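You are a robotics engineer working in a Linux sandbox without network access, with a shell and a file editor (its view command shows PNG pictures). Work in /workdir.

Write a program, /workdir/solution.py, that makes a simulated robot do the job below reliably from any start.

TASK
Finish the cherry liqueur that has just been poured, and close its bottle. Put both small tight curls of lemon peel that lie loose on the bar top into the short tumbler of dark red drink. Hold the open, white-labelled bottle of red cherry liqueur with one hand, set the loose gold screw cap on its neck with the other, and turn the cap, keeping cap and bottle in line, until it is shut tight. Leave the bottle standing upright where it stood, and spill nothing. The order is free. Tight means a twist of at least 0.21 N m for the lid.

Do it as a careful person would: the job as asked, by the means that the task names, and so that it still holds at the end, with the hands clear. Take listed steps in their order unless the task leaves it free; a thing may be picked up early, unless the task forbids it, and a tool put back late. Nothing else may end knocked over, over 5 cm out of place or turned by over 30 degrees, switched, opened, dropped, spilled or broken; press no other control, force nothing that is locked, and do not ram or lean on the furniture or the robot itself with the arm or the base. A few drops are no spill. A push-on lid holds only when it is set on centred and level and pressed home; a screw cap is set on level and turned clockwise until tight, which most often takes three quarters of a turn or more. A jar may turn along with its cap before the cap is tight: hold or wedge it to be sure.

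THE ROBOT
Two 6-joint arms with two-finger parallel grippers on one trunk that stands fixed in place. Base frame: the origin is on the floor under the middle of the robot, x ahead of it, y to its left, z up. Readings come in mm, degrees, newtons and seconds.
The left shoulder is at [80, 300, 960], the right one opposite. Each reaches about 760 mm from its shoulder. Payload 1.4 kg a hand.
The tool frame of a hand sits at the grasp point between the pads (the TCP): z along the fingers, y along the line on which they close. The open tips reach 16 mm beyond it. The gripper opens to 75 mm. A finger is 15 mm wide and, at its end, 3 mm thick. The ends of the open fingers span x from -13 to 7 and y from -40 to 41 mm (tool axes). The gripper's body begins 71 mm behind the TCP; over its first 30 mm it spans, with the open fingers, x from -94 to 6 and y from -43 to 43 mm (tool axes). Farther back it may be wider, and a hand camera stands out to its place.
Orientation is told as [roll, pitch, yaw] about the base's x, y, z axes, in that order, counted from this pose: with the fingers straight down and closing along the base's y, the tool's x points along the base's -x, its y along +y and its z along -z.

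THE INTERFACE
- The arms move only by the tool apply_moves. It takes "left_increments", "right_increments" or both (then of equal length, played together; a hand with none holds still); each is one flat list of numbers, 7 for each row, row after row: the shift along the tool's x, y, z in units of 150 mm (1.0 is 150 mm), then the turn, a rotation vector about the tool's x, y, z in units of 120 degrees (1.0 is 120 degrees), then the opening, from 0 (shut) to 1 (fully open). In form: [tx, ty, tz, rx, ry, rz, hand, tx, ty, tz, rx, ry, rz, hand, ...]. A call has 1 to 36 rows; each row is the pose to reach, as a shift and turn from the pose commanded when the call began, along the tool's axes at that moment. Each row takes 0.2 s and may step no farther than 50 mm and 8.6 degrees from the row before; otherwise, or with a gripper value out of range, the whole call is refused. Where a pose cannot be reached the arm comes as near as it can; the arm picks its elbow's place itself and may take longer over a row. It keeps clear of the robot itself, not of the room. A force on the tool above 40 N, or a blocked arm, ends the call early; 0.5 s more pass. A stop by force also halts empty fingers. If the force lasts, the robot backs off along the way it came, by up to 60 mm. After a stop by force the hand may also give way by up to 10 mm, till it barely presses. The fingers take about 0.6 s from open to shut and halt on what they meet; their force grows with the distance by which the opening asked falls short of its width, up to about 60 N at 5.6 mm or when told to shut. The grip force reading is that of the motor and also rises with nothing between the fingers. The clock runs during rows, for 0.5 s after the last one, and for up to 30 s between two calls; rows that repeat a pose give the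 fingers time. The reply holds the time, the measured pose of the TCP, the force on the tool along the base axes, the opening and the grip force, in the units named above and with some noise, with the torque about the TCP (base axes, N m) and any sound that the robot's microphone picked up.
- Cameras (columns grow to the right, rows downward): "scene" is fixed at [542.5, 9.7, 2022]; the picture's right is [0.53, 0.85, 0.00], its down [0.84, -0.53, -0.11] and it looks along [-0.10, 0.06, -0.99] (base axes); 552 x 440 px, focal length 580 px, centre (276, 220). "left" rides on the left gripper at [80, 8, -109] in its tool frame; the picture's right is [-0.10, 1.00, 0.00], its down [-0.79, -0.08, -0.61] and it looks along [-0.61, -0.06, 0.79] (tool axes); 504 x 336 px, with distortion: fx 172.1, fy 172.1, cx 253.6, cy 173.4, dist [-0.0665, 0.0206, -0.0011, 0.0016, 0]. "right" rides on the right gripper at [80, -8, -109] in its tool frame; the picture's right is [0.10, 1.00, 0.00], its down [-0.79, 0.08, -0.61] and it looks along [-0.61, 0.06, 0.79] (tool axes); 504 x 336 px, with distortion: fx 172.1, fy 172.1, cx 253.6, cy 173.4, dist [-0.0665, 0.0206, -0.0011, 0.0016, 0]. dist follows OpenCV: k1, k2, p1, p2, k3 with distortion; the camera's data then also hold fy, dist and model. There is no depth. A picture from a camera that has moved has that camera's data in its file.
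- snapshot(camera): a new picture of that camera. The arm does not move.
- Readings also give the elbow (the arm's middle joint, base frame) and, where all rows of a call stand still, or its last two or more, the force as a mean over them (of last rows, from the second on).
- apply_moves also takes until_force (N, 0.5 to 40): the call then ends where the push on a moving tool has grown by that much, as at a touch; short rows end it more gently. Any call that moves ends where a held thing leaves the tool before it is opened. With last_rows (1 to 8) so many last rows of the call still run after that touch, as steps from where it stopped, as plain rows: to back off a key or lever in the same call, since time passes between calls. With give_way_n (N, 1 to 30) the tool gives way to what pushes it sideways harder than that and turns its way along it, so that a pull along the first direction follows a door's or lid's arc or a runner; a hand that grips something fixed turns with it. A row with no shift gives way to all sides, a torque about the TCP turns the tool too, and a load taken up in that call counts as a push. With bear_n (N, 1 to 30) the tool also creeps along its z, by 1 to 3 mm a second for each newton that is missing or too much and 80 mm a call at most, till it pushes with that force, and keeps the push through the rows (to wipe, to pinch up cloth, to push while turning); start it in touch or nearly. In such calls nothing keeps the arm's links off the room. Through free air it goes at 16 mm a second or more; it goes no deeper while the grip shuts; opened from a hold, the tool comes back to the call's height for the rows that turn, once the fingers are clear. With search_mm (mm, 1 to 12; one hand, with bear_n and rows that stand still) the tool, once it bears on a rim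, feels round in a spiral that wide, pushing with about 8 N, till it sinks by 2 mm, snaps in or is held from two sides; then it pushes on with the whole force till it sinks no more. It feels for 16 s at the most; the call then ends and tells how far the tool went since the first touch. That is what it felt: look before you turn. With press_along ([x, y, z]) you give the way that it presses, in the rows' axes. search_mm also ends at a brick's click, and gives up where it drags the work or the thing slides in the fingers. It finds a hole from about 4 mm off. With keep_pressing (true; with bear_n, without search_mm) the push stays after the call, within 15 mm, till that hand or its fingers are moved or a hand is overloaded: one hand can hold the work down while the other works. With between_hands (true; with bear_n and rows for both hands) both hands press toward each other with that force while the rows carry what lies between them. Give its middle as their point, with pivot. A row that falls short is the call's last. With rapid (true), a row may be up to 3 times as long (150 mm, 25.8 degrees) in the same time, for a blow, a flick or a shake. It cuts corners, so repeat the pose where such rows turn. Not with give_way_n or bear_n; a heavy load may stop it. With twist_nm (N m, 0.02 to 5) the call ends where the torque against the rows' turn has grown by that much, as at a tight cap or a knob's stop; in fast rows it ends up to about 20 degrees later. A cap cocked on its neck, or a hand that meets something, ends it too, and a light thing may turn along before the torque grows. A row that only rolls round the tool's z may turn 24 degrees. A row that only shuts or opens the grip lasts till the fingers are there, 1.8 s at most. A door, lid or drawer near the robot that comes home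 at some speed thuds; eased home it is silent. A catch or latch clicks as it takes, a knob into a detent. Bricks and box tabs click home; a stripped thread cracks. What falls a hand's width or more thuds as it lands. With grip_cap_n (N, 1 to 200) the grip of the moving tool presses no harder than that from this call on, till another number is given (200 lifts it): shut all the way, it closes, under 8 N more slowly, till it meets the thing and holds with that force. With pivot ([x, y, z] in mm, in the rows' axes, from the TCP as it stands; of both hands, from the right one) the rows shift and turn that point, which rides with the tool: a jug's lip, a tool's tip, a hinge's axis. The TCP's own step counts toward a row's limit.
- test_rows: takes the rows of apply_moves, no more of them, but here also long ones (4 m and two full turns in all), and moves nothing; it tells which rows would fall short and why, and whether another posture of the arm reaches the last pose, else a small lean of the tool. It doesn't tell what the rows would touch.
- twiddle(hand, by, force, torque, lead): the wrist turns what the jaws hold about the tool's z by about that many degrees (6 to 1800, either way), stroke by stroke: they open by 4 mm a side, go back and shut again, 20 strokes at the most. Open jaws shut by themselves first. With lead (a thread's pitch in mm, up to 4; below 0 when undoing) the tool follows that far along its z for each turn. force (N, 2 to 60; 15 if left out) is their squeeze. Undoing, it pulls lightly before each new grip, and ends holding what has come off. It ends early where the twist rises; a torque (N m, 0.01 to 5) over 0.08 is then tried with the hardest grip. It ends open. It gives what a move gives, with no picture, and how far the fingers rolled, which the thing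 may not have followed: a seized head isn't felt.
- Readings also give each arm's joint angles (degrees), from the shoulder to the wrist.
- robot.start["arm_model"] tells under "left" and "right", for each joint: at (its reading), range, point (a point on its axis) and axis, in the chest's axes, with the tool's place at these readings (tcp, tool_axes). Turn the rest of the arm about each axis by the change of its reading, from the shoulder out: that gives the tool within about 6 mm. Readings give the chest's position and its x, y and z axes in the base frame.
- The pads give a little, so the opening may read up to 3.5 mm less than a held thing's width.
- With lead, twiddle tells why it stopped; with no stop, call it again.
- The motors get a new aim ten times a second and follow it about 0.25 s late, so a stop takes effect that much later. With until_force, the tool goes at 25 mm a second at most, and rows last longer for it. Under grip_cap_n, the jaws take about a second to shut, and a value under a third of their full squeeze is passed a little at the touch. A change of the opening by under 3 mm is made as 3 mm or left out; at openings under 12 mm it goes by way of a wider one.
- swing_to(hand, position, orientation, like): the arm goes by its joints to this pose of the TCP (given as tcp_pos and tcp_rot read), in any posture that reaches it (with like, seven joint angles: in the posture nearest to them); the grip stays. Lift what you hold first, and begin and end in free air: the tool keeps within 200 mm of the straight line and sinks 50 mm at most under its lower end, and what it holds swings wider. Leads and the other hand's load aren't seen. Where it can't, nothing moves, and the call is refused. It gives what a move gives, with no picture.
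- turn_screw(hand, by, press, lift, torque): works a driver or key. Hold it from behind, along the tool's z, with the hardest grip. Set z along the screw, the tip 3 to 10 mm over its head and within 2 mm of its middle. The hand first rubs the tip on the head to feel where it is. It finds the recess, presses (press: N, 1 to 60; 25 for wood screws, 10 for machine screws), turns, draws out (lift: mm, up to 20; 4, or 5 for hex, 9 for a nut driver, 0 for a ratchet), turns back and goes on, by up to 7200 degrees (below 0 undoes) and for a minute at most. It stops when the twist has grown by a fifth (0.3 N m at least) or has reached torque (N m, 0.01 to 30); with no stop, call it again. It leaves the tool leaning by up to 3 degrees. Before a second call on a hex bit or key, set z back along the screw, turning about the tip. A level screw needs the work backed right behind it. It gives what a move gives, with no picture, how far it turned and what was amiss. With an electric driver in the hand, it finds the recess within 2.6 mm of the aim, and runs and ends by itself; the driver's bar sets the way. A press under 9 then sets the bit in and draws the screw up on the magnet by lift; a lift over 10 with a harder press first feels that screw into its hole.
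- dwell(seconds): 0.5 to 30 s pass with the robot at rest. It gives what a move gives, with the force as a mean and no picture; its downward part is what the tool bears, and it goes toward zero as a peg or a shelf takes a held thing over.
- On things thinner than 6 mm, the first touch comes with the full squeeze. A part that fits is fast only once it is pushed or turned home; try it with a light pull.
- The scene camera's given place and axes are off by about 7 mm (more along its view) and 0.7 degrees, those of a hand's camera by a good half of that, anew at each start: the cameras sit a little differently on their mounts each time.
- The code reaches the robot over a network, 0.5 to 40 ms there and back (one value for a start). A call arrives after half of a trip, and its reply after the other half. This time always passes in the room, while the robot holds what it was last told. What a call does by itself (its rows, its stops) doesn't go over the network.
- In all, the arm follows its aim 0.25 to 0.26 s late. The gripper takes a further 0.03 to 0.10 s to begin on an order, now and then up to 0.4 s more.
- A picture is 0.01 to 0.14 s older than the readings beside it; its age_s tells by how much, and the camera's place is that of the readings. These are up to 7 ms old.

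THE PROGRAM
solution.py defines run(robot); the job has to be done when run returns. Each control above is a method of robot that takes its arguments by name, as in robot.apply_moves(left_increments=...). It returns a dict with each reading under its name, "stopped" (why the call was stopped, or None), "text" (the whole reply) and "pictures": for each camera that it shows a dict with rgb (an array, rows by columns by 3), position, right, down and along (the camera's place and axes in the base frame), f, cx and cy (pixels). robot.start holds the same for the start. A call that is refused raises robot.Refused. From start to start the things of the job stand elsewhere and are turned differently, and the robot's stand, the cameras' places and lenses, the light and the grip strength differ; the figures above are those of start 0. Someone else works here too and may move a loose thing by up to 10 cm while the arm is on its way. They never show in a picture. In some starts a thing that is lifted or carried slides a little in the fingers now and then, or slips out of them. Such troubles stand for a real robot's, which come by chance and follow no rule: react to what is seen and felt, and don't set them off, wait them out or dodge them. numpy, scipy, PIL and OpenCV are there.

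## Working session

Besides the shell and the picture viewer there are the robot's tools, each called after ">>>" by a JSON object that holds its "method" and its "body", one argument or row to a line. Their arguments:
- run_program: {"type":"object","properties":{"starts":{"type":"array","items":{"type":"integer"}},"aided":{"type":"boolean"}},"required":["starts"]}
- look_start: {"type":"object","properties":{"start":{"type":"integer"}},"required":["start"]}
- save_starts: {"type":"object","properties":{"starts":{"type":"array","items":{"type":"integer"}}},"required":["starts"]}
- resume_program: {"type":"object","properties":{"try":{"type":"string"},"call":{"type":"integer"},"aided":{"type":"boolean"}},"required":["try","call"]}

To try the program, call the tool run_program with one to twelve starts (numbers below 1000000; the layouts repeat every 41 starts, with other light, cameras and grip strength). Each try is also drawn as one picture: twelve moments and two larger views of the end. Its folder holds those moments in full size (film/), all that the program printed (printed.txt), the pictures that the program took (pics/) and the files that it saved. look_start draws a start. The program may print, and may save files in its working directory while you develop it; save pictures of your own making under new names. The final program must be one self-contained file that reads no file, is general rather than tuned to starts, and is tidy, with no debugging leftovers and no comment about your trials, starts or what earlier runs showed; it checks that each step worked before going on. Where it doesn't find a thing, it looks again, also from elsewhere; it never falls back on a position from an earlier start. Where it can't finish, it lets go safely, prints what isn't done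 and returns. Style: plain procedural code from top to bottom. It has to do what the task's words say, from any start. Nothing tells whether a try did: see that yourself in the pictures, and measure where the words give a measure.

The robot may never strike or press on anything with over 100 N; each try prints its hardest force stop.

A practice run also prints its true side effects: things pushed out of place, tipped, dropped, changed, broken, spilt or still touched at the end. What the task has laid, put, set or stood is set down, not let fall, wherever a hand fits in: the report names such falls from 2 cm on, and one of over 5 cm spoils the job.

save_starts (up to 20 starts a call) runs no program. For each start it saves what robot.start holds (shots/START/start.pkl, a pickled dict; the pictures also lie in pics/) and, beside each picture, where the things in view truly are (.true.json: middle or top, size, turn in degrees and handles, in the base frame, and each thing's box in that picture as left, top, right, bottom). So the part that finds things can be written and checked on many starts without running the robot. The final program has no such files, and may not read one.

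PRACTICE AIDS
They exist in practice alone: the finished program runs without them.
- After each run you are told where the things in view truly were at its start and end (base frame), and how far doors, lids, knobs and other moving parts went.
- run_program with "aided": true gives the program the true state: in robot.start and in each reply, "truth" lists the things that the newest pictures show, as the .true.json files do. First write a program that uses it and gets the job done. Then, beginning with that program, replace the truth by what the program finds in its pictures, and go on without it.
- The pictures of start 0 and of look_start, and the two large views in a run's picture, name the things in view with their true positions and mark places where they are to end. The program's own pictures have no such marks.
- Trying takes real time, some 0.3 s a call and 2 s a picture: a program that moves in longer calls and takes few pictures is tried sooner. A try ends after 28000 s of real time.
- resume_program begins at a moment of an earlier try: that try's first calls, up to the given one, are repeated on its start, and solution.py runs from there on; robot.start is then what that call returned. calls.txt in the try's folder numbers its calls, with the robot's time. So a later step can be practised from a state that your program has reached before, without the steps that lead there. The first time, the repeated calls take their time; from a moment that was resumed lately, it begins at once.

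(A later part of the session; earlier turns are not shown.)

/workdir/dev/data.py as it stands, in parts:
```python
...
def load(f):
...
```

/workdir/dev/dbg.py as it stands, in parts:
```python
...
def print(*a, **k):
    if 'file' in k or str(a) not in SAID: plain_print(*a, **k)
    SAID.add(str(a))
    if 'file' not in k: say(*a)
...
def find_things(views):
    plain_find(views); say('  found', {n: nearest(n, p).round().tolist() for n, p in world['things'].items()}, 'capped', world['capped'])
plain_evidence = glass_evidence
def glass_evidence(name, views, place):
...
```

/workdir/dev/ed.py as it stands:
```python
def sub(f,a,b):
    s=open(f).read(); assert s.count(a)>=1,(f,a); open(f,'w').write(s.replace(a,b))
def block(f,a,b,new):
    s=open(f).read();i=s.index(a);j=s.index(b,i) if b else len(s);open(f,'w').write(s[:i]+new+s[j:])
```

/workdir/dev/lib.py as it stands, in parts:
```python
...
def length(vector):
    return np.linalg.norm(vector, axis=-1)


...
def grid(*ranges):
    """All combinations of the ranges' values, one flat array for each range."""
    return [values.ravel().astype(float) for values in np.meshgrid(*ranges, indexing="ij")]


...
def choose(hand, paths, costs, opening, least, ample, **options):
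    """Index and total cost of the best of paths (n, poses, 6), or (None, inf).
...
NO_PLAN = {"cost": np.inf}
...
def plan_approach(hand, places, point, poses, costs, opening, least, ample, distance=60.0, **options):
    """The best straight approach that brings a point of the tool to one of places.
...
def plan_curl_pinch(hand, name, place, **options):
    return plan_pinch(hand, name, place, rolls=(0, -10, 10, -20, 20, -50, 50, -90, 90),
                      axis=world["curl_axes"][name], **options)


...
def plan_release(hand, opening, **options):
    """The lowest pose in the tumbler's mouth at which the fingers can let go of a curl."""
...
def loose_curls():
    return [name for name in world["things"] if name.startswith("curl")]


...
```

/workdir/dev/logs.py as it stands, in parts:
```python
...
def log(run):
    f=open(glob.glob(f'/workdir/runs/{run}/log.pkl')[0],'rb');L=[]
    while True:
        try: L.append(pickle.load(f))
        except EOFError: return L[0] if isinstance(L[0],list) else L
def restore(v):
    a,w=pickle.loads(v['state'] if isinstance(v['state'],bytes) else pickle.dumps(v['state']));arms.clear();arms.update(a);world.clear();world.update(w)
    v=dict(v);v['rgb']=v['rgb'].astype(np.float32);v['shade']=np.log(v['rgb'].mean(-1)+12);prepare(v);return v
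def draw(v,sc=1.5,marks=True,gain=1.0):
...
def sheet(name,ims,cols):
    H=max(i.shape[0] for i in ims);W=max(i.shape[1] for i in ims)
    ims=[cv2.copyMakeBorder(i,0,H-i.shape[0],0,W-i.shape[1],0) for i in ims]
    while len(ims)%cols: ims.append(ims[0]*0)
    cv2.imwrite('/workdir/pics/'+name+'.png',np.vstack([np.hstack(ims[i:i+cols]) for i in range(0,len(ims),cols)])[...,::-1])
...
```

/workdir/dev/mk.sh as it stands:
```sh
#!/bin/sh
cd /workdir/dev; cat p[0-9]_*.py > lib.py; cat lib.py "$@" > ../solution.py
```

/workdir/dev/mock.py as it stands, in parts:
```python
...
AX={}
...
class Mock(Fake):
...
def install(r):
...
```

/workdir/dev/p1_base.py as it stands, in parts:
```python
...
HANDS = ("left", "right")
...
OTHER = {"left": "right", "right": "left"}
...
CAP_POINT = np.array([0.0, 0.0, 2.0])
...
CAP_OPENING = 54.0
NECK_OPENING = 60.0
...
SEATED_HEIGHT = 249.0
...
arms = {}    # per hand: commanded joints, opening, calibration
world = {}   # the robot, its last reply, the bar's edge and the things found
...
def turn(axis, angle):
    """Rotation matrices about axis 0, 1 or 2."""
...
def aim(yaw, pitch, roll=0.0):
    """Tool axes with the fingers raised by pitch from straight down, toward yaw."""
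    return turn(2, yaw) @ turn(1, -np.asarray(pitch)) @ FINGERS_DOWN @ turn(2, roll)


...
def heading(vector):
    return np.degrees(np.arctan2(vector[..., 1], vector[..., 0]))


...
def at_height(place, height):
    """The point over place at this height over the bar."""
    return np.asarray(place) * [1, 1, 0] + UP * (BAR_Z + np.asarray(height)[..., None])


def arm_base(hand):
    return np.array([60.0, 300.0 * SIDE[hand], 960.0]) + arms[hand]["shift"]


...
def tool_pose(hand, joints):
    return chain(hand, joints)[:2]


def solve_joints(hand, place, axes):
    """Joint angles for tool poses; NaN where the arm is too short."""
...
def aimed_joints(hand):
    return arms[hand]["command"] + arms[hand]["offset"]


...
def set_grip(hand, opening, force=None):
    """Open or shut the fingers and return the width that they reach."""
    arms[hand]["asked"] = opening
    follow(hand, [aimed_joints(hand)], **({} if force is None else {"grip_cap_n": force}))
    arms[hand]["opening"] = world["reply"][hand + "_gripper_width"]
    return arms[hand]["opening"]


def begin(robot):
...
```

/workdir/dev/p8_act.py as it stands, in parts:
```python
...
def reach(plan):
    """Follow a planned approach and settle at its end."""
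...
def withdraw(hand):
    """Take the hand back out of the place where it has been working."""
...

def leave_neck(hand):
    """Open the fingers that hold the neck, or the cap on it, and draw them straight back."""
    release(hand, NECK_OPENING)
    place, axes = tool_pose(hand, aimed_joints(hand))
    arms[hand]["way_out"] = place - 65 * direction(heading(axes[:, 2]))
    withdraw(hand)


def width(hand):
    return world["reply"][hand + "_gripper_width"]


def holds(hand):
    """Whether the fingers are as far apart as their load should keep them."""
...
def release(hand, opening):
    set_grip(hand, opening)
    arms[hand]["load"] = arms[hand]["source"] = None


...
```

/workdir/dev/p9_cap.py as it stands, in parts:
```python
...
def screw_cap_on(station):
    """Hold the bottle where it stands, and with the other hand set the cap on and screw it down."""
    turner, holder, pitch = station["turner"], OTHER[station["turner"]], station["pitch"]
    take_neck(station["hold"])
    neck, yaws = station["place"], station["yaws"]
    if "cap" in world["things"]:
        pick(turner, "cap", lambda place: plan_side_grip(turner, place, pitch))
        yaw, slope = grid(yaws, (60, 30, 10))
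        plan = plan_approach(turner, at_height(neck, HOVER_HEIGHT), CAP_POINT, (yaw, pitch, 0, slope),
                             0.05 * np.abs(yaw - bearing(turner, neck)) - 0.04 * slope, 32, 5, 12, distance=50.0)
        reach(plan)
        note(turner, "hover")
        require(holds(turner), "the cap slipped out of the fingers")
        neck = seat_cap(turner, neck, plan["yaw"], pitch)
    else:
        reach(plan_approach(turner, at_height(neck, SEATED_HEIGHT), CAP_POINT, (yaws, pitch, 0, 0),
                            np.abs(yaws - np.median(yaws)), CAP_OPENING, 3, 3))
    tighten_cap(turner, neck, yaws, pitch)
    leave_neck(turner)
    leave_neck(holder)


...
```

>>> {"method": "run_program", "body": {
  "starts": [0,1,2,4,5,6],
  "aided": true
}}

```text
start 0: the program ran to its end; ended at 1450 s after 777 calls; force stops 0; side effects: none; picture: runs/036_start0/film.png
truly, at the start (base frame, mm): lemon twist middle [514.0, -29.0, 928.0], turned -52.0 degrees; tumbler middle [639.0, -68.0, 966.0], turned 12.0 degrees; lemon twist middle [450.0, 137.0, 928.0], turned -115.0 degrees; liqueur bottle middle [554.0, 59.0, 1046.0], turned 72.0 degrees; lid middle [500.0, 250.0, 931.0], turned 90.0 degrees; middle bar drawer middle [553.0, -200.0, 771.0], slid to 0.0 (shut 0.0, open 320.0); left bar drawer middle [553.0, 490.0, 771.0], slid to 0.0 (shut 0.0, open 320.0); lemon juice bottle middle [720.0, -406.0, 1014.0], turned 100.0 degrees
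truly, at the end (base frame, mm): lemon twist middle [492.0, 345.0, 928.0], turned -16.0 degrees; tumbler middle [639.0, -68.0, 966.0], turned 12.0 degrees; lemon twist middle [450.0, 137.0, 928.0], turned -115.0 degrees; liqueur bottle middle [554.0, 59.0, 1046.0], turned 72.0 degrees; lid middle [500.0, 250.0, 931.0], turned 90.0 degrees; lemon reamer middle [755.0, 325.0, 951.0], turned -90.0 degrees; left bar drawer middle [553.0, 490.0, 771.0], slid to 0.0 (shut 0.0, open 320.0); empty swing-top bottle middle [745.0, 529.0, 1014.0], turned -90.0 degrees; empty swing-top bottle stopper middle [745.0, 529.0, 1113.0], turned to 0.0 degrees (shut 0.0, open 180.0); lid middle [745.0, 644.0, 1012.0], turned -90.0 degrees; honey jar middle [745.0, 644.0, 968.0], turned -90.0 degrees; lemon middle [865.0, 194.0, 953.0]; lemon dish middle [880.0, 170.0, 939.0], turned 90.0 degrees; lemon middle [888.0, 145.0, 951.0]
truly, parts that move: middle bar drawer slides from 0 (shut) to 320 (open) mm: 0 at the start, 0 to 0 on the way, 0 at the end; left bar drawer slides from 0 (shut) to 320 (open) mm: 0 at the start, 0 to 0 on the way, 0 at the end; lemon juice bottle stopper turns from 0 (shut) to 180 (open) degrees: -157.3 at the start, -157.3 to -157.3 on the way, -157.3 at the end; lemon juice bottle lever turns from 0 (shut) to 135 (open) degrees: 24.3 at the start, 24.3 to 24.3 on the way, 24.3 at the end; lemon juice bottle bail turns from 0 (shut) to 170 (open) degrees: 168.1 at the start, 168.1 to 168.1 on the way, 168.1 at the end; empty swing-top bottle lever turns from 0 (shut) to 135 (open) degrees: -0 at the start, -0 to -0 on the way, -0 at the end; empty swing-top bottle bail turns from 0 (shut) to 170 (open) degrees: -0 at the start, -0 to -0 on the way, -0 at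 the end; empty swing-top bottle stopper turns from 0 (shut) to 180 (open) degrees: 0 at the start, 0 to 0 on the way, 0 at the end
45 trials

start 1: the program ran to its end; ended at 318 s after 194 calls; force stops 0; side effects: twist on the floor; picture: runs/036_start1/film.png
truly, at the start (base frame, mm): lemon twist middle [571.0, -168.0, 928.0], turned -95.0 degrees; tumbler middle [740.0, -7.0, 966.0], turned 16.0 degrees; lemon twist middle [542.0, -75.0, 928.0], turned -40.0 degrees; liqueur bottle middle [668.0, 123.0, 1046.0], turned -35.0 degrees; lid middle [600.0, 300.0, 931.0], turned 90.0 degrees; middle bar drawer middle [653.0, -150.0, 771.0], slid to 0.0 (shut 0.0, open 320.0); left bar drawer middle [653.0, 540.0, 771.0], slid to 0.0 (shut 0.0, open 320.0); lemon juice bottle middle [820.0, -356.0, 1014.0], turned 100.0 degrees; lemon juice bottle stopper middle [821.0, -320.0, 1029.0], turned to -157.3 degrees (shut 0.0, open 180.0)
truly, at the end (base frame, mm): lemon twist middle [571.0, -168.0, 928.0], turned -95.0 degrees; tumbler middle [740.0, -7.0, 966.0], turned 16.0 degrees; liqueur bottle middle [668.0, 123.0, 1046.0], turned -35.0 degrees; lid middle [600.0, 300.0, 931.0], turned 90.0 degrees
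truly, parts that move: middle bar drawer slides from 0 (shut) to 320 (open) mm: 0 at the start, 0 to 0 on the way, 0 at the end; left bar drawer slides from 0 (shut) to 320 (open) mm: 0 at the start, 0 to 0 on the way, 0 at the end; lemon juice bottle stopper turns from 0 (shut) to 180 (open) degrees: -157.3 at the start, -157.3 to -157.3 on the way, -157.3 at the end; lemon juice bottle bail turns from 0 (shut) to 170 (open) degrees: 168.1 at the start, 168.1 to 168.1 on the way, 168.1 at the end; lemon juice bottle lever turns from 0 (shut) to 135 (open) degrees: 24.3 at the start, 24.3 to 24.3 on the way, 24.3 at the end; honey syrup bottle lever turns from 0 (shut) to 135 (open) degrees: 25 at the start, 25 to 25 on the way, 25 at the end; honey syrup bottle bail turns from 0 (shut) to 170 (open) degrees: 160.2 at the start, 160.2 to 160.2 on the way, 160.2 at the end; honey syrup bottle stopper turns from 0 (shut) to 180 (open) degrees: -63.8 at the start, -63.8 to -63.8 on the way, -63.8 at the end
10 trials

start 2: the program ran to its end; ended at 989 s after 563 calls; force stops 0; side effects: twist on the floor; picture: runs/036_start2/film.png
truly, at the start (base frame, mm): lemon twist middle [595.0, -90.0, 928.0], turned 52.0 degrees; tumbler middle [676.0, 70.0, 966.0], turned -16.0 degrees; lemon twist middle [534.0, -1.0, 928.0], turned 50.0 degrees; liqueur bottle middle [519.0, 116.0, 1046.0], turned -9.0 degrees; lid middle [600.0, 300.0, 931.0], turned 90.0 degrees; middle bar drawer middle [653.0, -150.0, 771.0], slid to 0.0 (shut 0.0, open 320.0); left bar drawer middle [653.0, 540.0, 771.0], slid to 0.0 (shut 0.0, open 320.0); lemon juice bottle middle [820.0, -356.0, 1014.0], turned 100.0 degrees
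truly, at the end (base frame, mm): lemon twist middle [595.0, -90.0, 928.0], turned 52.0 degrees; tumbler middle [676.0, 70.0, 966.0], turned -16.0 degrees; lemon twist middle [-53.0, -770.0, 8.0], turned 6.0 degrees; liqueur bottle middle [519.0, 116.0, 1046.0], turned -9.0 degrees; lid middle [600.0, 300.0, 931.0], turned 90.0 degrees
truly, parts that move: middle bar drawer slides from 0 (shut) to 320 (open) mm: 0 at the start, 0 to 0 on the way, 0 at the end; left bar drawer slides from 0 (shut) to 320 (open) mm: 0 at the start, 0 to 0 on the way, 0 at the end; lemon juice bottle stopper turns from 0 (shut) to 180 (open) degrees: -157.3 at the start, -157.3 to -157.3 on the way, -157.3 at the end; lemon juice bottle bail turns from 0 (shut) to 170 (open) degrees: 168.1 at the start, 168.1 to 168.1 on the way, 168.1 at the end; lemon juice bottle lever turns from 0 (shut) to 135 (open) degrees: 24.3 at the start, 24.3 to 24.3 on the way, 24.3 at the end; honey syrup bottle stopper turns from 0 (shut) to 180 (open) degrees: -63.8 at the start, -63.8 to -63.8 on the way, -63.8 at the end; honey syrup bottle bail turns from 0 (shut) to 170 (open) degrees: 160.2 at the start, 160.2 to 160.2 on the way, 160.2 at the end; honey syrup bottle lever turns from 0 (shut) to 135 (open) degrees: 25 at the start, 25 to 25 on the way, 25 at the end
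31 trials

start 4: the program ran to its end; ended at 1390 s after 784 calls; force stops 0; side effects: none; picture: runs/036_start4/film.png
truly, at the start (base frame, mm): lemon twist middle [593.0, -254.0, 928.0], turned -56.0 degrees; tumbler middle [428.0, -237.0, 966.0], turned 171.0 degrees; lemon twist middle [525.0, -149.0, 928.0], turned -46.0 degrees; liqueur bottle middle [427.0, -37.0, 1046.0], turned 87.0 degrees; lid middle [500.0, 150.0, 931.0], turned 90.0 degrees; left bar drawer middle [553.0, 390.0, 771.0], slid to 0.0 (shut 0.0, open 320.0); middle bar drawer middle [553.0, -300.0, 771.0], slid to 0.0 (shut 0.0, open 320.0)
truly, at the end (base frame, mm): lemon twist middle [524.0, -323.0, 928.0], turned -6.0 degrees; tumbler middle [428.0, -237.0, 966.0], turned 171.0 degrees; lemon twist middle [525.0, -149.0, 928.0], turned -46.0 degrees; liqueur bottle middle [427.0, -37.0, 1046.0], turned 87.0 degrees; middle bar drawer middle [553.0, -300.0, 771.0], slid to 0.0 (shut 0.0, open 320.0); lemon juice bottle stopper middle [721.0, -470.0, 1029.0], turned to -157.3 degrees (shut 0.0, open 180.0); honey syrup bottle middle [752.0, -442.0, 1014.0], turned 77.0 degrees; lemon juice bottle bail middle [721.0, -483.0, 1047.0], turned to 168.1 degrees (shut 0.0, open 170.0); gin bottle middle [780.0, -345.0, 1072.0], turned 60.0 degrees; lemon juice bottle middle [720.0, -506.0, 1014.0], turned 100.0 degrees; lemon juice bottle lever middle [721.0, -492.0, 1072.0], turned to 24.3 degrees (shut 0.0, open 135.0); honey syrup bottle lever middle [759.0, -453.0, 1072.0], turned to 25.0 degrees (shut 0.0, open 135.0); honey syrup bottle bail middle [766.0, -463.0, 1050.0], turned to 160.2 degrees (shut 0.0, open 170.0); honey syrup bottle stopper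 middle [773.0, -475.0, 1034.0], turned to -63.8 degrees (shut 0.0, open 180.0); gin bottle cap middle [780.0, -345.0, 1218.0], turned 60.0 degrees; lid middle [500.0, 150.0, 931.0], turned 90.0 degrees
truly, parts that move: left bar drawer slides from 0 (shut) to 320 (open) mm: 0 at the start, 0 to 0 on the way, 0 at the end; middle bar drawer slides from 0 (shut) to 320 (open) mm: 0 at the start, 0 to 0 on the way, 0 at the end; honey syrup bottle lever turns from 0 (shut) to 135 (open) degrees: 25 at the start, 25 to 25 on the way, 25 at the end; lemon juice bottle stopper turns from 0 (shut) to 180 (open) degrees: -157.3 at the start, -157.3 to -157.3 on the way, -157.3 at the end; lemon juice bottle bail turns from 0 (shut) to 170 (open) degrees: 168.1 at the start, 168.1 to 168.1 on the way, 168.1 at the end; lemon juice bottle lever turns from 0 (shut) to 135 (open) degrees: 24.3 at the start, 24.3 to 24.3 on the way, 24.3 at the end; honey syrup bottle stopper turns from 0 (shut) to 180 (open) degrees: -63.8 at the start, -63.8 to -63.8 on the way, -63.8 at the end; honey syrup bottle bail turns from 0 (shut) to 170 (open) degrees: 160.2 at the start, 160.2 to 160.2 on the way, 160.2 at the end
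45 trials

start 5: the program ran to its end; ended at 1481 s after 801 calls; force stops 0; side effects: none; picture: runs/036_start5/film.png
truly, at the start (base frame, mm): lemon twist middle [493.0, -255.0, 928.0], turned -5.0 degrees; tumbler middle [493.0, -92.0, 966.0], turned -132.0 degrees; lemon twist middle [546.0, 1.0, 928.0], turned -39.0 degrees; liqueur bottle middle [668.0, 7.0, 1046.0], turned 86.0 degrees; lid middle [500.0, 250.0, 931.0], turned 90.0 degrees; middle bar drawer middle [553.0, -200.0, 771.0], slid to 0.0 (shut 0.0, open 320.0); left bar drawer middle [553.0, 490.0, 771.0], slid to 0.0 (shut 0.0, open 320.0); lemon juice bottle middle [720.0, -406.0, 1014.0], turned 100.0 degrees; lemon juice bottle stopper middle [721.0, -370.0, 1029.0], turned to -157.3 degrees (shut 0.0, open 180.0)
truly, at the end (base frame, mm): lemon twist middle [489.0, -248.0, 928.0], turned -97.0 degrees; tumbler middle [493.0, -92.0, 966.0], turned -132.0 degrees; lemon twist middle [546.0, 1.0, 928.0], turned -39.0 degrees; liqueur bottle middle [668.0, 7.0, 1046.0], turned 86.0 degrees; middle bar drawer middle [553.0, -200.0, 771.0], slid to 0.0 (shut 0.0, open 320.0); lemon juice bottle stopper middle [721.0, -370.0, 1029.0], turned to -157.3 degrees (shut 0.0, open 180.0); lemon juice bottle bail middle [721.0, -383.0, 1047.0], turned to 168.1 degrees (shut 0.0, open 170.0); honey syrup bottle middle [752.0, -342.0, 1014.0], turned 77.0 degrees; lemon juice bottle middle [720.0, -406.0, 1014.0], turned 100.0 degrees; lemon juice bottle lever middle [721.0, -392.0, 1072.0], turned to 24.3 degrees (shut 0.0, open 135.0); gin bottle middle [780.0, -245.0, 1072.0], turned 60.0 degrees; honey syrup bottle lever middle [759.0, -353.0, 1072.0], turned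 to 25.0 degrees (shut 0.0, open 135.0); honey syrup bottle bail middle [766.0, -363.0, 1050.0], turned to 160.2 degrees (shut 0.0, open 170.0); lid middle [500.0, 250.0, 931.0], turned 90.0 degrees; honey syrup bottle stopper middle [773.0, -375.0, 1034.0], turned to -63.8 degrees (shut 0.0, open 180.0); gin bottle cap middle [780.0, -245.0, 1218.0], turned 60.0 degrees
truly, parts that move: middle bar drawer slides from 0 (shut) to 320 (open) mm: 0 at the start, 0 to 0 on the way, 0 at the end; left bar drawer slides from 0 (shut) to 320 (open) mm: 0 at the start, 0 to 0 on the way, 0 at the end; lemon juice bottle stopper turns from 0 (shut) to 180 (open) degrees: -157.3 at the start, -157.3 to -157.3 on the way, -157.3 at the end; lemon juice bottle lever turns from 0 (shut) to 135 (open) degrees: 24.3 at the start, 24.3 to 24.3 on the way, 24.3 at the end; lemon juice bottle bail turns from 0 (shut) to 170 (open) degrees: 168.1 at the start, 168.1 to 168.1 on the way, 168.1 at the end; honey syrup bottle lever turns from 0 (shut) to 135 (open) degrees: 25 at the start, 25 to 25 on the way, 25 at the end; honey syrup bottle bail turns from 0 (shut) to 170 (open) degrees: 160.2 at the start, 160.2 to 160.2 on the way, 160.2 at the end; honey syrup bottle stopper turns from 0 (shut) to 180 (open) degrees: -63.8 at the start, -63.8 to -63.8 on the way, -63.8 at the end
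45 trials

start 6: the program ran to its end; ended at 1441 s after 818 calls; force stops 0; side effects: none; picture: runs/036_start6/film.png
truly, at the start (base frame, mm): lemon twist middle [660.0, -199.0, 928.0], turned 117.0 degrees; tumbler middle [527.0, -108.0, 966.0], turned -19.0 degrees; lemon twist middle [603.0, 60.0, 928.0], turned -57.0 degrees; liqueur bottle middle [533.0, 129.0, 1046.0], turned 54.0 degrees; lid middle [600.0, 300.0, 931.0], turned 90.0 degrees; middle bar drawer middle [653.0, -150.0, 771.0], slid to 0.0 (shut 0.0, open 320.0); left bar drawer middle [653.0, 540.0, 771.0], slid to 0.0 (shut 0.0, open 320.0); lemon juice bottle middle [820.0, -356.0, 1014.0], turned 100.0 degrees; lemon juice bottle stopper middle [821.0, -320.0, 1029.0], turned to -157.3 degrees (shut 0.0, open 180.0)
truly, at the end (base frame, mm): lemon twist middle [590.0, -213.0, 928.0], turned -150.0 degrees; tumbler middle [527.0, -108.0, 966.0], turned -19.0 degrees; lemon twist middle [603.0, 60.0, 928.0], turned -57.0 degrees; liqueur bottle middle [533.0, 129.0, 1046.0], turned 54.0 degrees; middle bar drawer middle [653.0, -150.0, 771.0], slid to 0.0 (shut 0.0, open 320.0); lemon juice bottle stopper middle [821.0, -320.0, 1029.0], turned to -157.3 degrees (shut 0.0, open 180.0); lemon juice bottle bail middle [821.0, -333.0, 1047.0], turned to 168.1 degrees (shut 0.0, open 170.0); lemon juice bottle middle [820.0, -356.0, 1014.0], turned 100.0 degrees; honey syrup bottle middle [852.0, -292.0, 1014.0], turned 77.0 degrees; lemon juice bottle lever middle [821.0, -342.0, 1072.0], turned to 24.3 degrees (shut 0.0, open 135.0); lid middle [600.0, 300.0, 931.0], turned 90.0 degrees; gin bottle middle [880.0, -195.0, 1072.0], turned 60.0 degrees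; honey syrup bottle lever middle [859.0, -303.0, 1072.0], turned to 25.0 degrees (shut 0.0, open 135.0); honey syrup bottle bail middle [866.0, -313.0, 1050.0], turned to 160.2 degrees (shut 0.0, open 170.0); gin bottle cap middle [880.0, -195.0, 1218.0], turned 60.0 degrees; cocktail shaker middle [845.0, -515.0, 995.0], turned 90.0 degrees
truly, parts that move: middle bar drawer slides from 0 (shut) to 320 (open) mm: 0 at the start, 0 to 0 on the way, 0 at the end; left bar drawer slides from 0 (shut) to 320 (open) mm: 0 at the start, 0 to 0 on the way, 0 at the end; lemon juice bottle stopper turns from 0 (shut) to 180 (open) degrees: -157.3 at the start, -157.3 to -157.3 on the way, -157.3 at the end; empty swing-top bottle lever turns from 0 (shut) to 135 (open) degrees: -0 at the start, -0 to -0 on the way, -0 at the end; empty swing-top bottle stopper turns from 0 (shut) to 180 (open) degrees: 0 at the start, 0 to 0 on the way, 0 at the end; empty swing-top bottle bail turns from 0 (shut) to 170 (open) degrees: -0 at the start, -0 to -0 on the way, -0 at the end; lemon juice bottle lever turns from 0 (shut) to 135 (open) degrees: 24.3 at the start, 24.3 to 24.3 on the way, 24.3 at the end; lemon juice bottle bail turns from 0 (shut) to 170 (open) degrees: 168.1 at the start, 168.1 to 168.1 on the way, 168.1 at the end
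45 trials
```

```bash
cd /workdir/dev; cat > t45.py <<'E'
from lib import *
import pickle,glob,sys,collections
np.set_printoptions(suppress=True,precision=0,linewidth=200)
R=[dict(r,run=f.split('/')[-2]) for a in sys.argv[1:] for f in sorted(glob.glob(f'/workdir/runs/{a}*/grips.pkl')) for r in pickle.load(open(f,'rb'))]
for a,b in zip(R,R[1:]+[None]):
    a['moved']=length((b['t']-a['t'])[:2]) if b and b['run']==a['run'] else 999
D=collections.defaultdict(list)
for r in R:
    if 'w' not in r: print('early',r['run'],r['n'],r['end']);continue
    s='%.0f'%r['w'][-1]+('' if r['end']=='ok' else '!%s(%.0f)'%(r['end'][:5],r['moved']))
    if r['end']=='ok' and abs(r['w_shake']-r['w'][-1])>2: s+='>%.0f'%r['w_shake']
    D[r['rel'],r['pitch']].append(('s' if r['mode'][0]==1 else '')+s)
for rel in sorted({k[0] for k in D}): print(rel,' | '.join(' '.join(D[k]) for k in sorted(D) if k[0]==rel))
print(collections.Counter(int(r['t'][4]//15)*15 for r in R), collections.Counter(round(r['t'][2]) for r in R))
E
python t45.py 036
```

```text
0 s2!miss(20) 23 s0!miss(48) 30 s0!miss(33) | 23 22 24 | s23 s22 24 s23
15 23 23 | s23 23 s23 | 23 23 22 s23 s22 s23 23 23
30 23 23 s24 | 23 | s23 s22 s23 s24 s24 s23 23
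45 s23 23 s23 s23 | s24 s24 s23 s23 | 24 23 23 s23 23 23 23 23
55 22 22 22 s0!miss(21) | s22 22 s23 22 22 s22 s22 s22 | s22 22!lift(32) 22 s22 21 22 s22 22 s22 23
65 s15 21 s15 | s5!miss(79) s20 21 20 s15 | 0!miss(71) s15 s0!miss(999) 20 s15 s20 s15 15
75 s15 15 15 15 | s15 15 16 s5!miss(12) | 15 15 s15 15 15 s4!miss(16) 15 s15 s15
85 s15 s15 | 15 s15 15 s15 15 15 15 s15 | 15 s15 s15 15 s15 15 s15 15 s15 s15 s15 s15 15
95 s15 15 15 | 15 s15 15 16 15 15 15 15 15 | 15 15 s15 s15 15 15 15 s15 15 s15 15 s15
105 s15 15 | 15 15 15 | 15 15 15 s15 15 s15 s15 s15 15 15 s15
115 s15 s15 | 15 15 19 s15 15 | s15 s15 s15 s0!miss(0) 15 s15 s15 15 15
135 s0!miss(53) 32 32 | s21 15 | s21!lift(8) s0!miss(999) 32 32 s20 s15
155 33 s33 | s34 s33 s34 s34 | 34 s32
167 s33 0!miss(44) 33 s32 s32!the r(4) | s33 s32 s0!miss(41) s32 | s33 26!lift(15) s27!lift(4) s32 s32 32 s32
Counter({165: 210, 150: 11}) Counter({928: 221})
```

```bash
cd /workdir/dev; grep -l "slipped" ../runs/*/detail.txt; for r in $(grep -l "slipped" ../runs/*/detail.txt); do echo == $r; grep -B9 -A3 "slipped" $r | grep -v settle | cut -c1-160 | head -30; done
```

```text
../runs/027_start1/detail.txt
../runs/027_start4/detail.txt
../runs/028_start21/detail.txt
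../runs/028_start27/detail.txt
../runs/031_start63/detail.txt
== ../runs/027_start1/detail.txt
[85 118]   locate tumbler right err [-2.4 -1.9] old [-2.4 -1.9]
[86 119] look curl 2
[88 121]   locate curl 2 right err [-2.3  0.7] old [ 0.4 -0.4]
[89 122] near curl 2
[94 132]   grasp curl 2 right w 19.5 F 8.4 tcp [536.5 -75.1 937.8]
[94 132] held curl 2
[95 132]    TRUTH curl [542. -71. 928. -55. 168.]
[96 134]   STOP right stopped in row 3 (right hand): the held thing left the tool; the commanded pose is now the
[96 134] lifted curl 2
[97 134] Trouble: the curl 2 slipped out of the fingers
[102 141] survey
[129 174]   found {'bottle': [1.0, -2.0], 'tumbler': [-2.0, -2.0], 'cap': [4.0, -0.0], 'curl 1': [-1.0, -1.0], 'curl 2': [-2.0, 2.0]}
[131 179] look tumbler
== ../runs/027_start4/detail.txt
[135 183]   locate tumbler right err [2.1 0.1] old [2.1 0.1]
[136 184] look curl 1
[138 187]   locate curl 1 right err [154.9 -21.7] old [161.2 -18.5]
[139 188] near curl 1
[144 197]   grasp curl 1 right w 22.4 F 10.2 tcp [ 587.5 -257.5  937. ]
[144 197] held curl 1
[145 197]    TRUTH curl [ 594. -256.  928.  -47.  174.]
[146 199]   STOP right stopped in row 3 (right hand): the held thing left the tool; the commanded pose is now the
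[146 199] lifted curl 1
[147 199] Trouble: the curl 1 slipped out of the fingers
[152 207] survey
[179 242]   found {'bottle': [1.0, 1.0], 'tumbler': [-0.0, 4.0], 'cap': [1.0, 2.0], 'curl 1': [4.0, 3.0]}
[181 247] look tumbler
== ../runs/028_start21/detail.txt
[334 617]   grasp curl 1 right w 22.3 F 9.8 tcp [ 464.8 -251.3  933.2]
[337 620] 50 48 0 ok 22.3 22.3 [-0.  2.  8.]
[346 634]   locate curl 1 right err [-2.1  1.2] old [-1.  1.]
[352 648]   STOP right stopped in row 1 (right hand): the force on the tool passed its limit at 40 N (the reading
[352 648]   grasp curl 1 right w 40.9 F 0.1 tcp [ 463.6 -251.6  942.2]
[355 651] 50 48 25 FAIL the fingers missed the curl 1 [178, 0]
[359 654]   locate curl 1 right err [-2.5  1.6] old [-1.  1.]
[365 668]   STOP right stopped in row 1 (right hand): the force on the tool passed its limit at 40 N (the reading
[365 668]   grasp curl 1 right w 31.5 F 0.4 tcp [ 464.2 -247.8  939.5]
[368 672] 70 48 22 FAIL the curl 1 slipped out of the  [178, 0]
[372 675]   locate curl 1 right err [-1.4 -1.2] old [-1.  1.]
[378 692]   grasp curl 1 right w 0.0 F 40.5 tcp [ 469.7 -261.7  932.6]
[381 695]    TRUTH curl [ 447. -276.  928.  -92.  166.]
--
[511 944]   grasp curl 1 right w 15.4 F 5.7 tcp [ 467.5 -252.8  934.7]
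[514 949] 120 30 0 ok 15.4 15.4 [-2. -1. 10.]
[523 961]   locate curl 1 right err [-4.4  2.8] old [-3.  3.]
[527 971]   grasp curl 1 right w 15.2 F 5.4 tcp [ 466.3 -251.2  934.9]
[530 976] 130 30 0 ok 15.2 15.2 [8. 0. 3.]
[538 994]    TRUTH curl [ 460. -254.  928.  168.  150.]
[541 997]   locate curl 1 right err [-2.8 -1.1] old [0. 0.]
[547 1013]   STOP right stopped in row 1 (right hand): the force on the tool passed its limit at 40 N (the reading
[547 1013]   grasp curl 1 right w 17.0 F 0.1 tcp [ 457.3 -258.6  938.8]
[550 1016] 90 48 46 FAIL the curl 1 slipped out of the  [181, 8]
[550 1016] left []
== ../runs/028_start27/detail.txt
[278 538]   grasp curl 1 right w 23.5 F 4.1 tcp [ 488.7 -208.8  935.9]
[281 543]    TRUTH curl [ 494. -210.  988.   17.  176.]
[281 543] 40 30 0 ok 23.5 23.5 [-1.  1. 10.]
[290 558]   locate curl 1 right err [-2.4 -0.3] old [-2.  2.]
[295 570]   grasp curl 1 right w 33.3 F 5.9 tcp [ 490.9 -215.6  934.5]
[297 575]   STOP right stopped in row 14 (right hand): the held thing left the tool; the commanded pose is now th
[298 575]    TRUTH curl [ 497. -196.  928.   12.  178.]
[298 575] 160 48 0 ok 33.3 14.3 [104. -78. -30.]
[304 588]    TRUTH curl [ 509. -158.  928.    1.  176.]
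[304 588] 160 48 0 FAIL the curl 1 slipped out of the  [120, 52]
[308 590]   locate curl 1 right err [ 0.8 -2.7] old [0. 0.]
[314 607]   grasp curl 1 right w 15.0 F 10.7 tcp [ 507.3 -159.2  936. ]
[317 611]    TRUTH curl [ 509. -163.  987.  -28.  174.]
--
[380 731] 20 48 0 ok 21.8 21.8 [7. 1. 4.]
[387 748]    TRUTH curl [ 491. -214.  928. -172.  176.]
[390 751]   locate curl 1 right err [0.2 0.9] old [0. 0.]
[396 768]   grasp curl 1 right w 22.4 F 6.5 tcp [ 488.7 -213.4  935.9]
[399 773] 50 30 0 ok 22.4 22.4 [2. 2. 8.]
[409 791]   locate curl 1 right err [-1.1  2.9] old [-2.  7.]
[415 807]   STOP right stopped in row 1 (right hand): the force on the tool passed its limit at 40 N (the reading
[415 807]   grasp curl 1 right w 21.8 F 0.0 tcp [ 492.5 -212.3  942.1]
[418 810]    TRUTH curl [ 510. -204.  928.   91.  178.]
[418 810] 90 48 46 FAIL the curl 1 slipped out of the  [122, 21]
[422 814]   locate curl 1 right err [ 0.7 -1. ] old [0. 0.]
[428 832]   grasp curl 1 right w 0.0 F 16.6 tcp [ 509.3 -205.7  935.8]
[431 835]    TRUTH curl [ 421. -467.  928.  176.  171.]
--
[500 973]    TRUTH curl [ 483. -216.  985.   -9.  157.]
[500 973] 130 30 0 ok 15.3 15.3 [5. 2. 7.]
== ../runs/031_start63/detail.txt
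[53 76] in tumbler
[54 76]    TRUTH curl [ 592. -106. 1010.  133.  158.]
[57 82] released
[62 91]   locate curl 1 left err [-1.8 -2.6] old [-0.   0.4]
[68 108]   grasp curl 1 left w 22.2 F 7.8 tcp [572.3 -55.8 941.7]
[68 108] held curl 1
[69 108]    TRUTH curl [577. -51. 930.   5. 148.]
[71 113]   STOP left stopped in row 11 (left hand): the held thing left the tool; the comma F [-9.7, 5.8, -7.8] q [30.7 36.8 35.4 17.8 71.3 -6.2]
[71 113] Trouble: the left hand did not get through
[76 128] Trouble: the curl 1 slipped out of the fingers
[82 138] survey
[84 141]    TRUTH curl [617. -68. 928. 120. 144.]
[109 171]   found {'bottle': [-2.0, 1.0], 'tumbler': [-2.0, 0.0], 'cap': [1.0, 2.0], 'curl 1': [-3.0, 2.0]} capped False
```

```bash
cd /workdir/dev; python - <<'E'
from ed import *
block('p1_base.py','CURL_GRIP_COST =','# A picture scores','''CURL_GRIP_COST = np.array([[0, 50], [10, 22], [18, 7], [30, 3], [42, 5], [50, 12], [57, 20], [65, 40], [75, 14],
                           [85, 2], [95, 0], [105, 2], [115, 13], [125, 40], [140, 50], [150, 28], [158, 28],
                           [168, 50]])
''')
E
sh mk.sh dbg.py; cat t40.py; cat > t46.py <<'E'
from mock import *
for s in range(41):
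    r=Mock(s);install(r);begin(r);world['bar_heading'],world['bar_edge']=r.head,r.edge;lib.find_things([])
    for n in loose_curls():
        p=world['things'][n];L=[]
        for h in HANDS:
            P=plan_curl_pinch(h,n,p,ignore=(OTHER[h],))
            if P is NO_PLAN: continue
            c=aim(P['yaw'],P['pitch'],P['roll'])[:,1]
            L.append((P['cost'],f"{h} cost {P['cost']:.0f} rel {(AX[n]-heading(c))%180:.0f} tilt {np.degrees(np.arcsin(abs(c[2]))):.0f} pitch {P['pitch']:.0f} d {length((p-arm_base(h))[:2]):.0f} rel.ok {plan_release(h,34,ignore=(OTHER[h],))['cost']:.0f}"))
        L.sort()
        if not L or L[0][0]>14 or 'inf' in L[0][1]: print(s,n,p,AX[n],'edge',round(r.edge),[l[1] for l in L])
E
python t46.py
```

```text
from mock import *
from multiprocessing import Pool
def one(s):
    r=Mock(s);install(r)
    begin(r);world['bar_heading'],world['bar_edge']=r.head,r.edge
    for hand in HANDS: leave_start(hand); park(hand)
    lib.find_things();out=f'{s}:'
    rel={h:plan_release(h,26,ignore=(OTHER[h],))['cost'] for h in HANDS}
    for n in loose_curls():
        p=world['things'][n];P=[plan_curl_pinch(h,n,p,ignore=(OTHER[h],)) for h in HANDS]
        out+=' |'
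        for h,q in zip(HANDS,P):
            if q is not NO_PLAN:
                c=aim(q['yaw'],q['pitch'],q['roll'])[:,1];out+=f" {h[0]}{'' if rel[h]<np.inf else '(norel)'} c{q['cost']:.0f} p{q['pitch']:.0f} rel{(AX[n]-heading(c))%180:.0f} t{np.degrees(np.arcsin(abs(c[2]))):.0f}"
        if min(q['cost']+(0 if rel[h]<np.inf else np.inf) for h,q in zip(HANDS,P))>14: out+=f' <<< {p[:2]} {AX[n]}'
    return out
with Pool(2) as p:
    for l in p.map(one,range(41)): print(l) if '<<<' in l else None
3 curl 1 [613. -75. 920.] -78.0 edge 530 ['left cost 10 rel 34 tilt 0 pitch 60 d 668 rel.ok inf', 'right cost 10 rel 32 tilt 0 pitch 55 d 597 rel.ok 17']
3 curl 2 [624.  25. 920.] 52.0 edge 530 ['right cost 17 rel 112 tilt 0 pitch 50 d 651 rel.ok 17', 'left cost 23 rel 19 tilt 7 pitch 45 d 627 rel.ok inf']
6 curl 2 [603.  60. 920.] -57.0 edge 480 ['right cost 29 rel 17 tilt 0 pitch 50 d 651 rel.ok 13', 'left cost 31 rel 15 tilt 0 pitch 50 d 594 rel.ok 15']
11 curl 2 [583. 139. 920.] -112.0 edge 480 ['left cost 8 rel 31 tilt 0 pitch 40 d 547 rel.ok inf', 'right cost 40 rel 154 tilt 0 pitch 70 d 683 rel.ok 17']
13 curl 1 [ 709. -269.  920.] 73.0 edge 530 ['right cost 44 rel 17 tilt 8 pitch 50 d 650 rel.ok 17']
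19 curl 1 [ 789. -206.  920.] 117.0 edge 530 []
22 curl 1 [575. -55. 920.] -1.0 edge 480 ['left cost 47 rel 154 tilt 0 pitch 45 d 625 rel.ok 17']
23 curl 2 [549. 105. 920.] -105.0 edge 530 ['left cost 6 rel 31 tilt 0 pitch 35 d 526 rel.ok inf', 'right cost 7 rel 101 tilt 0 pitch 55 d 635 rel.ok 14']
28 curl 2 [561.  49. 920.] 55.0 edge 480 ['right cost 16 rel 104 tilt 0 pitch 50 d 611 rel.ok 17', 'left cost 27 rel 112 tilt 0 pitch 65 d 560 rel.ok 14']
29 curl 2 [585.   3. 920.] 77.0 edge 430 ['left cost 26 rel 46 tilt 0 pitch 45 d 603 rel.ok 17']
30 curl 2 [492. 154. 920.] -162.0 edge 380 ['left cost 45 rel 12 tilt 7 pitch 45 d 456 rel.ok 14']
```

```bash
cd /workdir/dev; python - <<'E'
from ed import *
block('p8_act.py','def leave_neck','def width','''def leave_neck(hand):
    """Open the fingers that hold the neck, or the cap on it, and draw them back where there is most room."""
    release(hand, NECK_OPENING)
    place, axes = tool_pose(hand, aimed_joints(hand))
    slopes = np.array([0.0, 25, 50, 75])
    goals = place - 65 * (turn(2, heading(axes[:, 2])) @ turn(1, slopes))[..., 0]
    paths = solve_joints(hand, np.linspace(place, goals, 5, axis=1)[:, 1:], axes)
    best, _ = choose(hand, paths, 0.02 * slopes, NECK_OPENING, -50, 30)
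    arms[hand]["way_out"] = goals[best or 0]
    withdraw(hand)


''')
sub('p9_cap.py','''        reach(plan_approach(turner, at_height(neck, SEATED_HEIGHT), CAP_POINT, (yaws, pitch, 0, 0),
                            np.abs(yaws - np.median(yaws)), CAP_OPENING, 3, 3))''','''        yaw, slope = grid(yaws, (60, 30, 10))
        set_grip(turner, CAP_OPENING)
        reach(plan_approach(turner, at_height(neck, SEATED_HEIGHT), CAP_POINT, (yaw, pitch, 0, slope),
                            0.1 * np.abs(yaw - np.median(yaws)), CAP_OPENING, 3, 10))''')
E
sh mk.sh dbg.py; grep -h evidence ../runs/03[13]_*/detail.txt | awk '{$1="";$2="";print}' | sort | awk '{printf "%s;", $0} END {print ""}' | sed 's/evidence//g; s/  */ /g'
cat > t47.py <<'E'
from logs import *
ims=[]
for run in sys.argv[2:]:
    for v in log(run):
        if v['tag']=='confirm '+sys.argv[1] and v['camera']!='scene':
            v=restore(v);p=world['things'][sys.argv[1]]
            if length((v['place']-p)[:2])<280:
                v['rgb'][~v['seen']]*=0.6;ims.append(draw(v,0.8,True,1.3))
sheet('a',ims[:12],3)
E
python t47.py tumbler 031_start54 031_start55 031_start56 031_start57 031_start58 031_start61
```

```text
 bottle ['0.00', '0.00', '0.00']; bottle ['0.00', '0.00', '0.00']; bottle ['0.00', '0.00', '0.00']; bottle ['0.00', '0.00', '0.00']; bottle ['0.00', '0.00', '0.00']; bottle ['0.00', '0.00', '0.86']; bottle ['0.00', '0.00', '0.91']; bottle ['0.00', '0.00', '1.00']; bottle ['0.00', '0.00', '1.06']; bottle ['0.00', '0.00', '1.11']; bottle ['0.00', '0.00', '1.12']; bottle ['0.00', '0.00', '1.15']; bottle ['0.00', '0.00', '1.29']; bottle ['0.00', '0.00', '1.42']; bottle ['0.00', '1.13', '1.35']; bottle ['0.00', '1.28', '0.00']; bottle ['0.91', '0.00', '0.91']; bottle ['0.91', '0.00', '0.95']; bottle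 ['0.96', '0.00', '0.89']; bottle ['0.96', '0.00', '0.97']; bottle ['0.98', '0.00', '0.95']; bottle ['1.14', '0.00', '1.41']; tumbler ['0.00', '0.00', '0.00']; tumbler ['0.00', '0.00', '0.00']; tumbler ['0.00', '0.00', '0.00']; tumbler ['0.00', '0.00', '0.00']; tumbler ['0.00', '0.00', '0.00']; tumbler ['0.00', '0.00', '0.00']; tumbler ['0.00', '0.00', '0.74']; tumbler ['0.00', '0.00', '0.80']; tumbler ['0.94', '0.00', '0.92']; tumbler ['0.96', '0.12', '0.43']; tumbler ['0.99', '0.21', '0.29']; tumbler ['1.00', '0.15', '0.47']; tumbler ['1.01', '0.39', '0.67']; tumbler ['1.14', '0.00', '0.00']; tumbler ['1.14', '0.00', '0.00']; tumbler ['1.18', '0.00', '0.64']; tumbler ['1.19', '0.31', '0.88']; tumbler ['1.24', '0.00', '0.00']; tumbler ['1.26', '0.00', '0.00'];
```

View /workdir/pics/a.png

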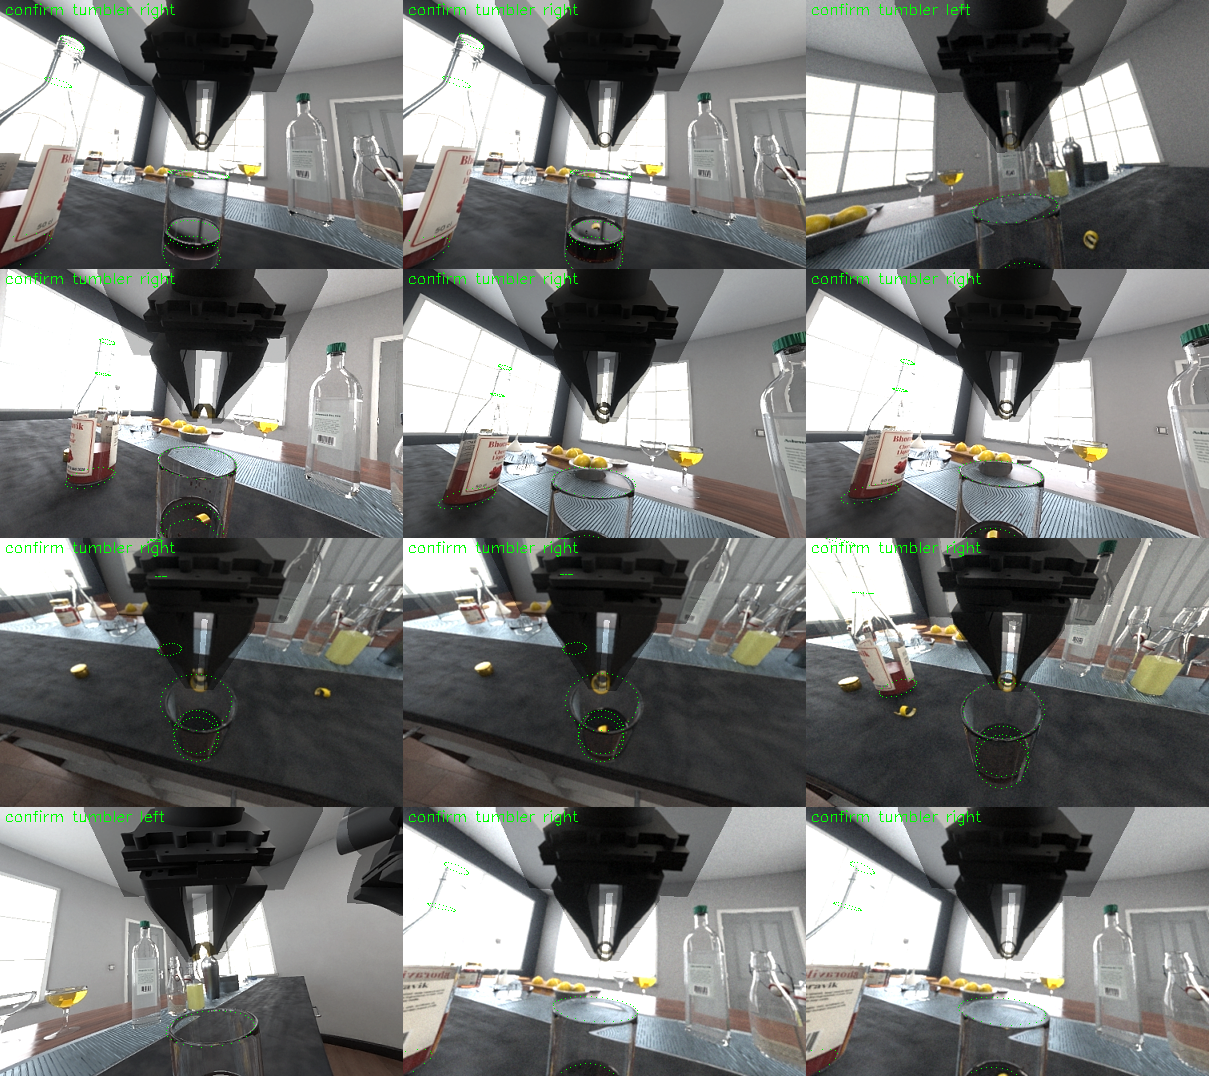

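```bash
cd /workdir/dev; python t47.py bottle 031_start54 031_start55 031_start56 031_start57 031_start58 031_start61 031_start63 031_start64
```

```text
(no output)
```

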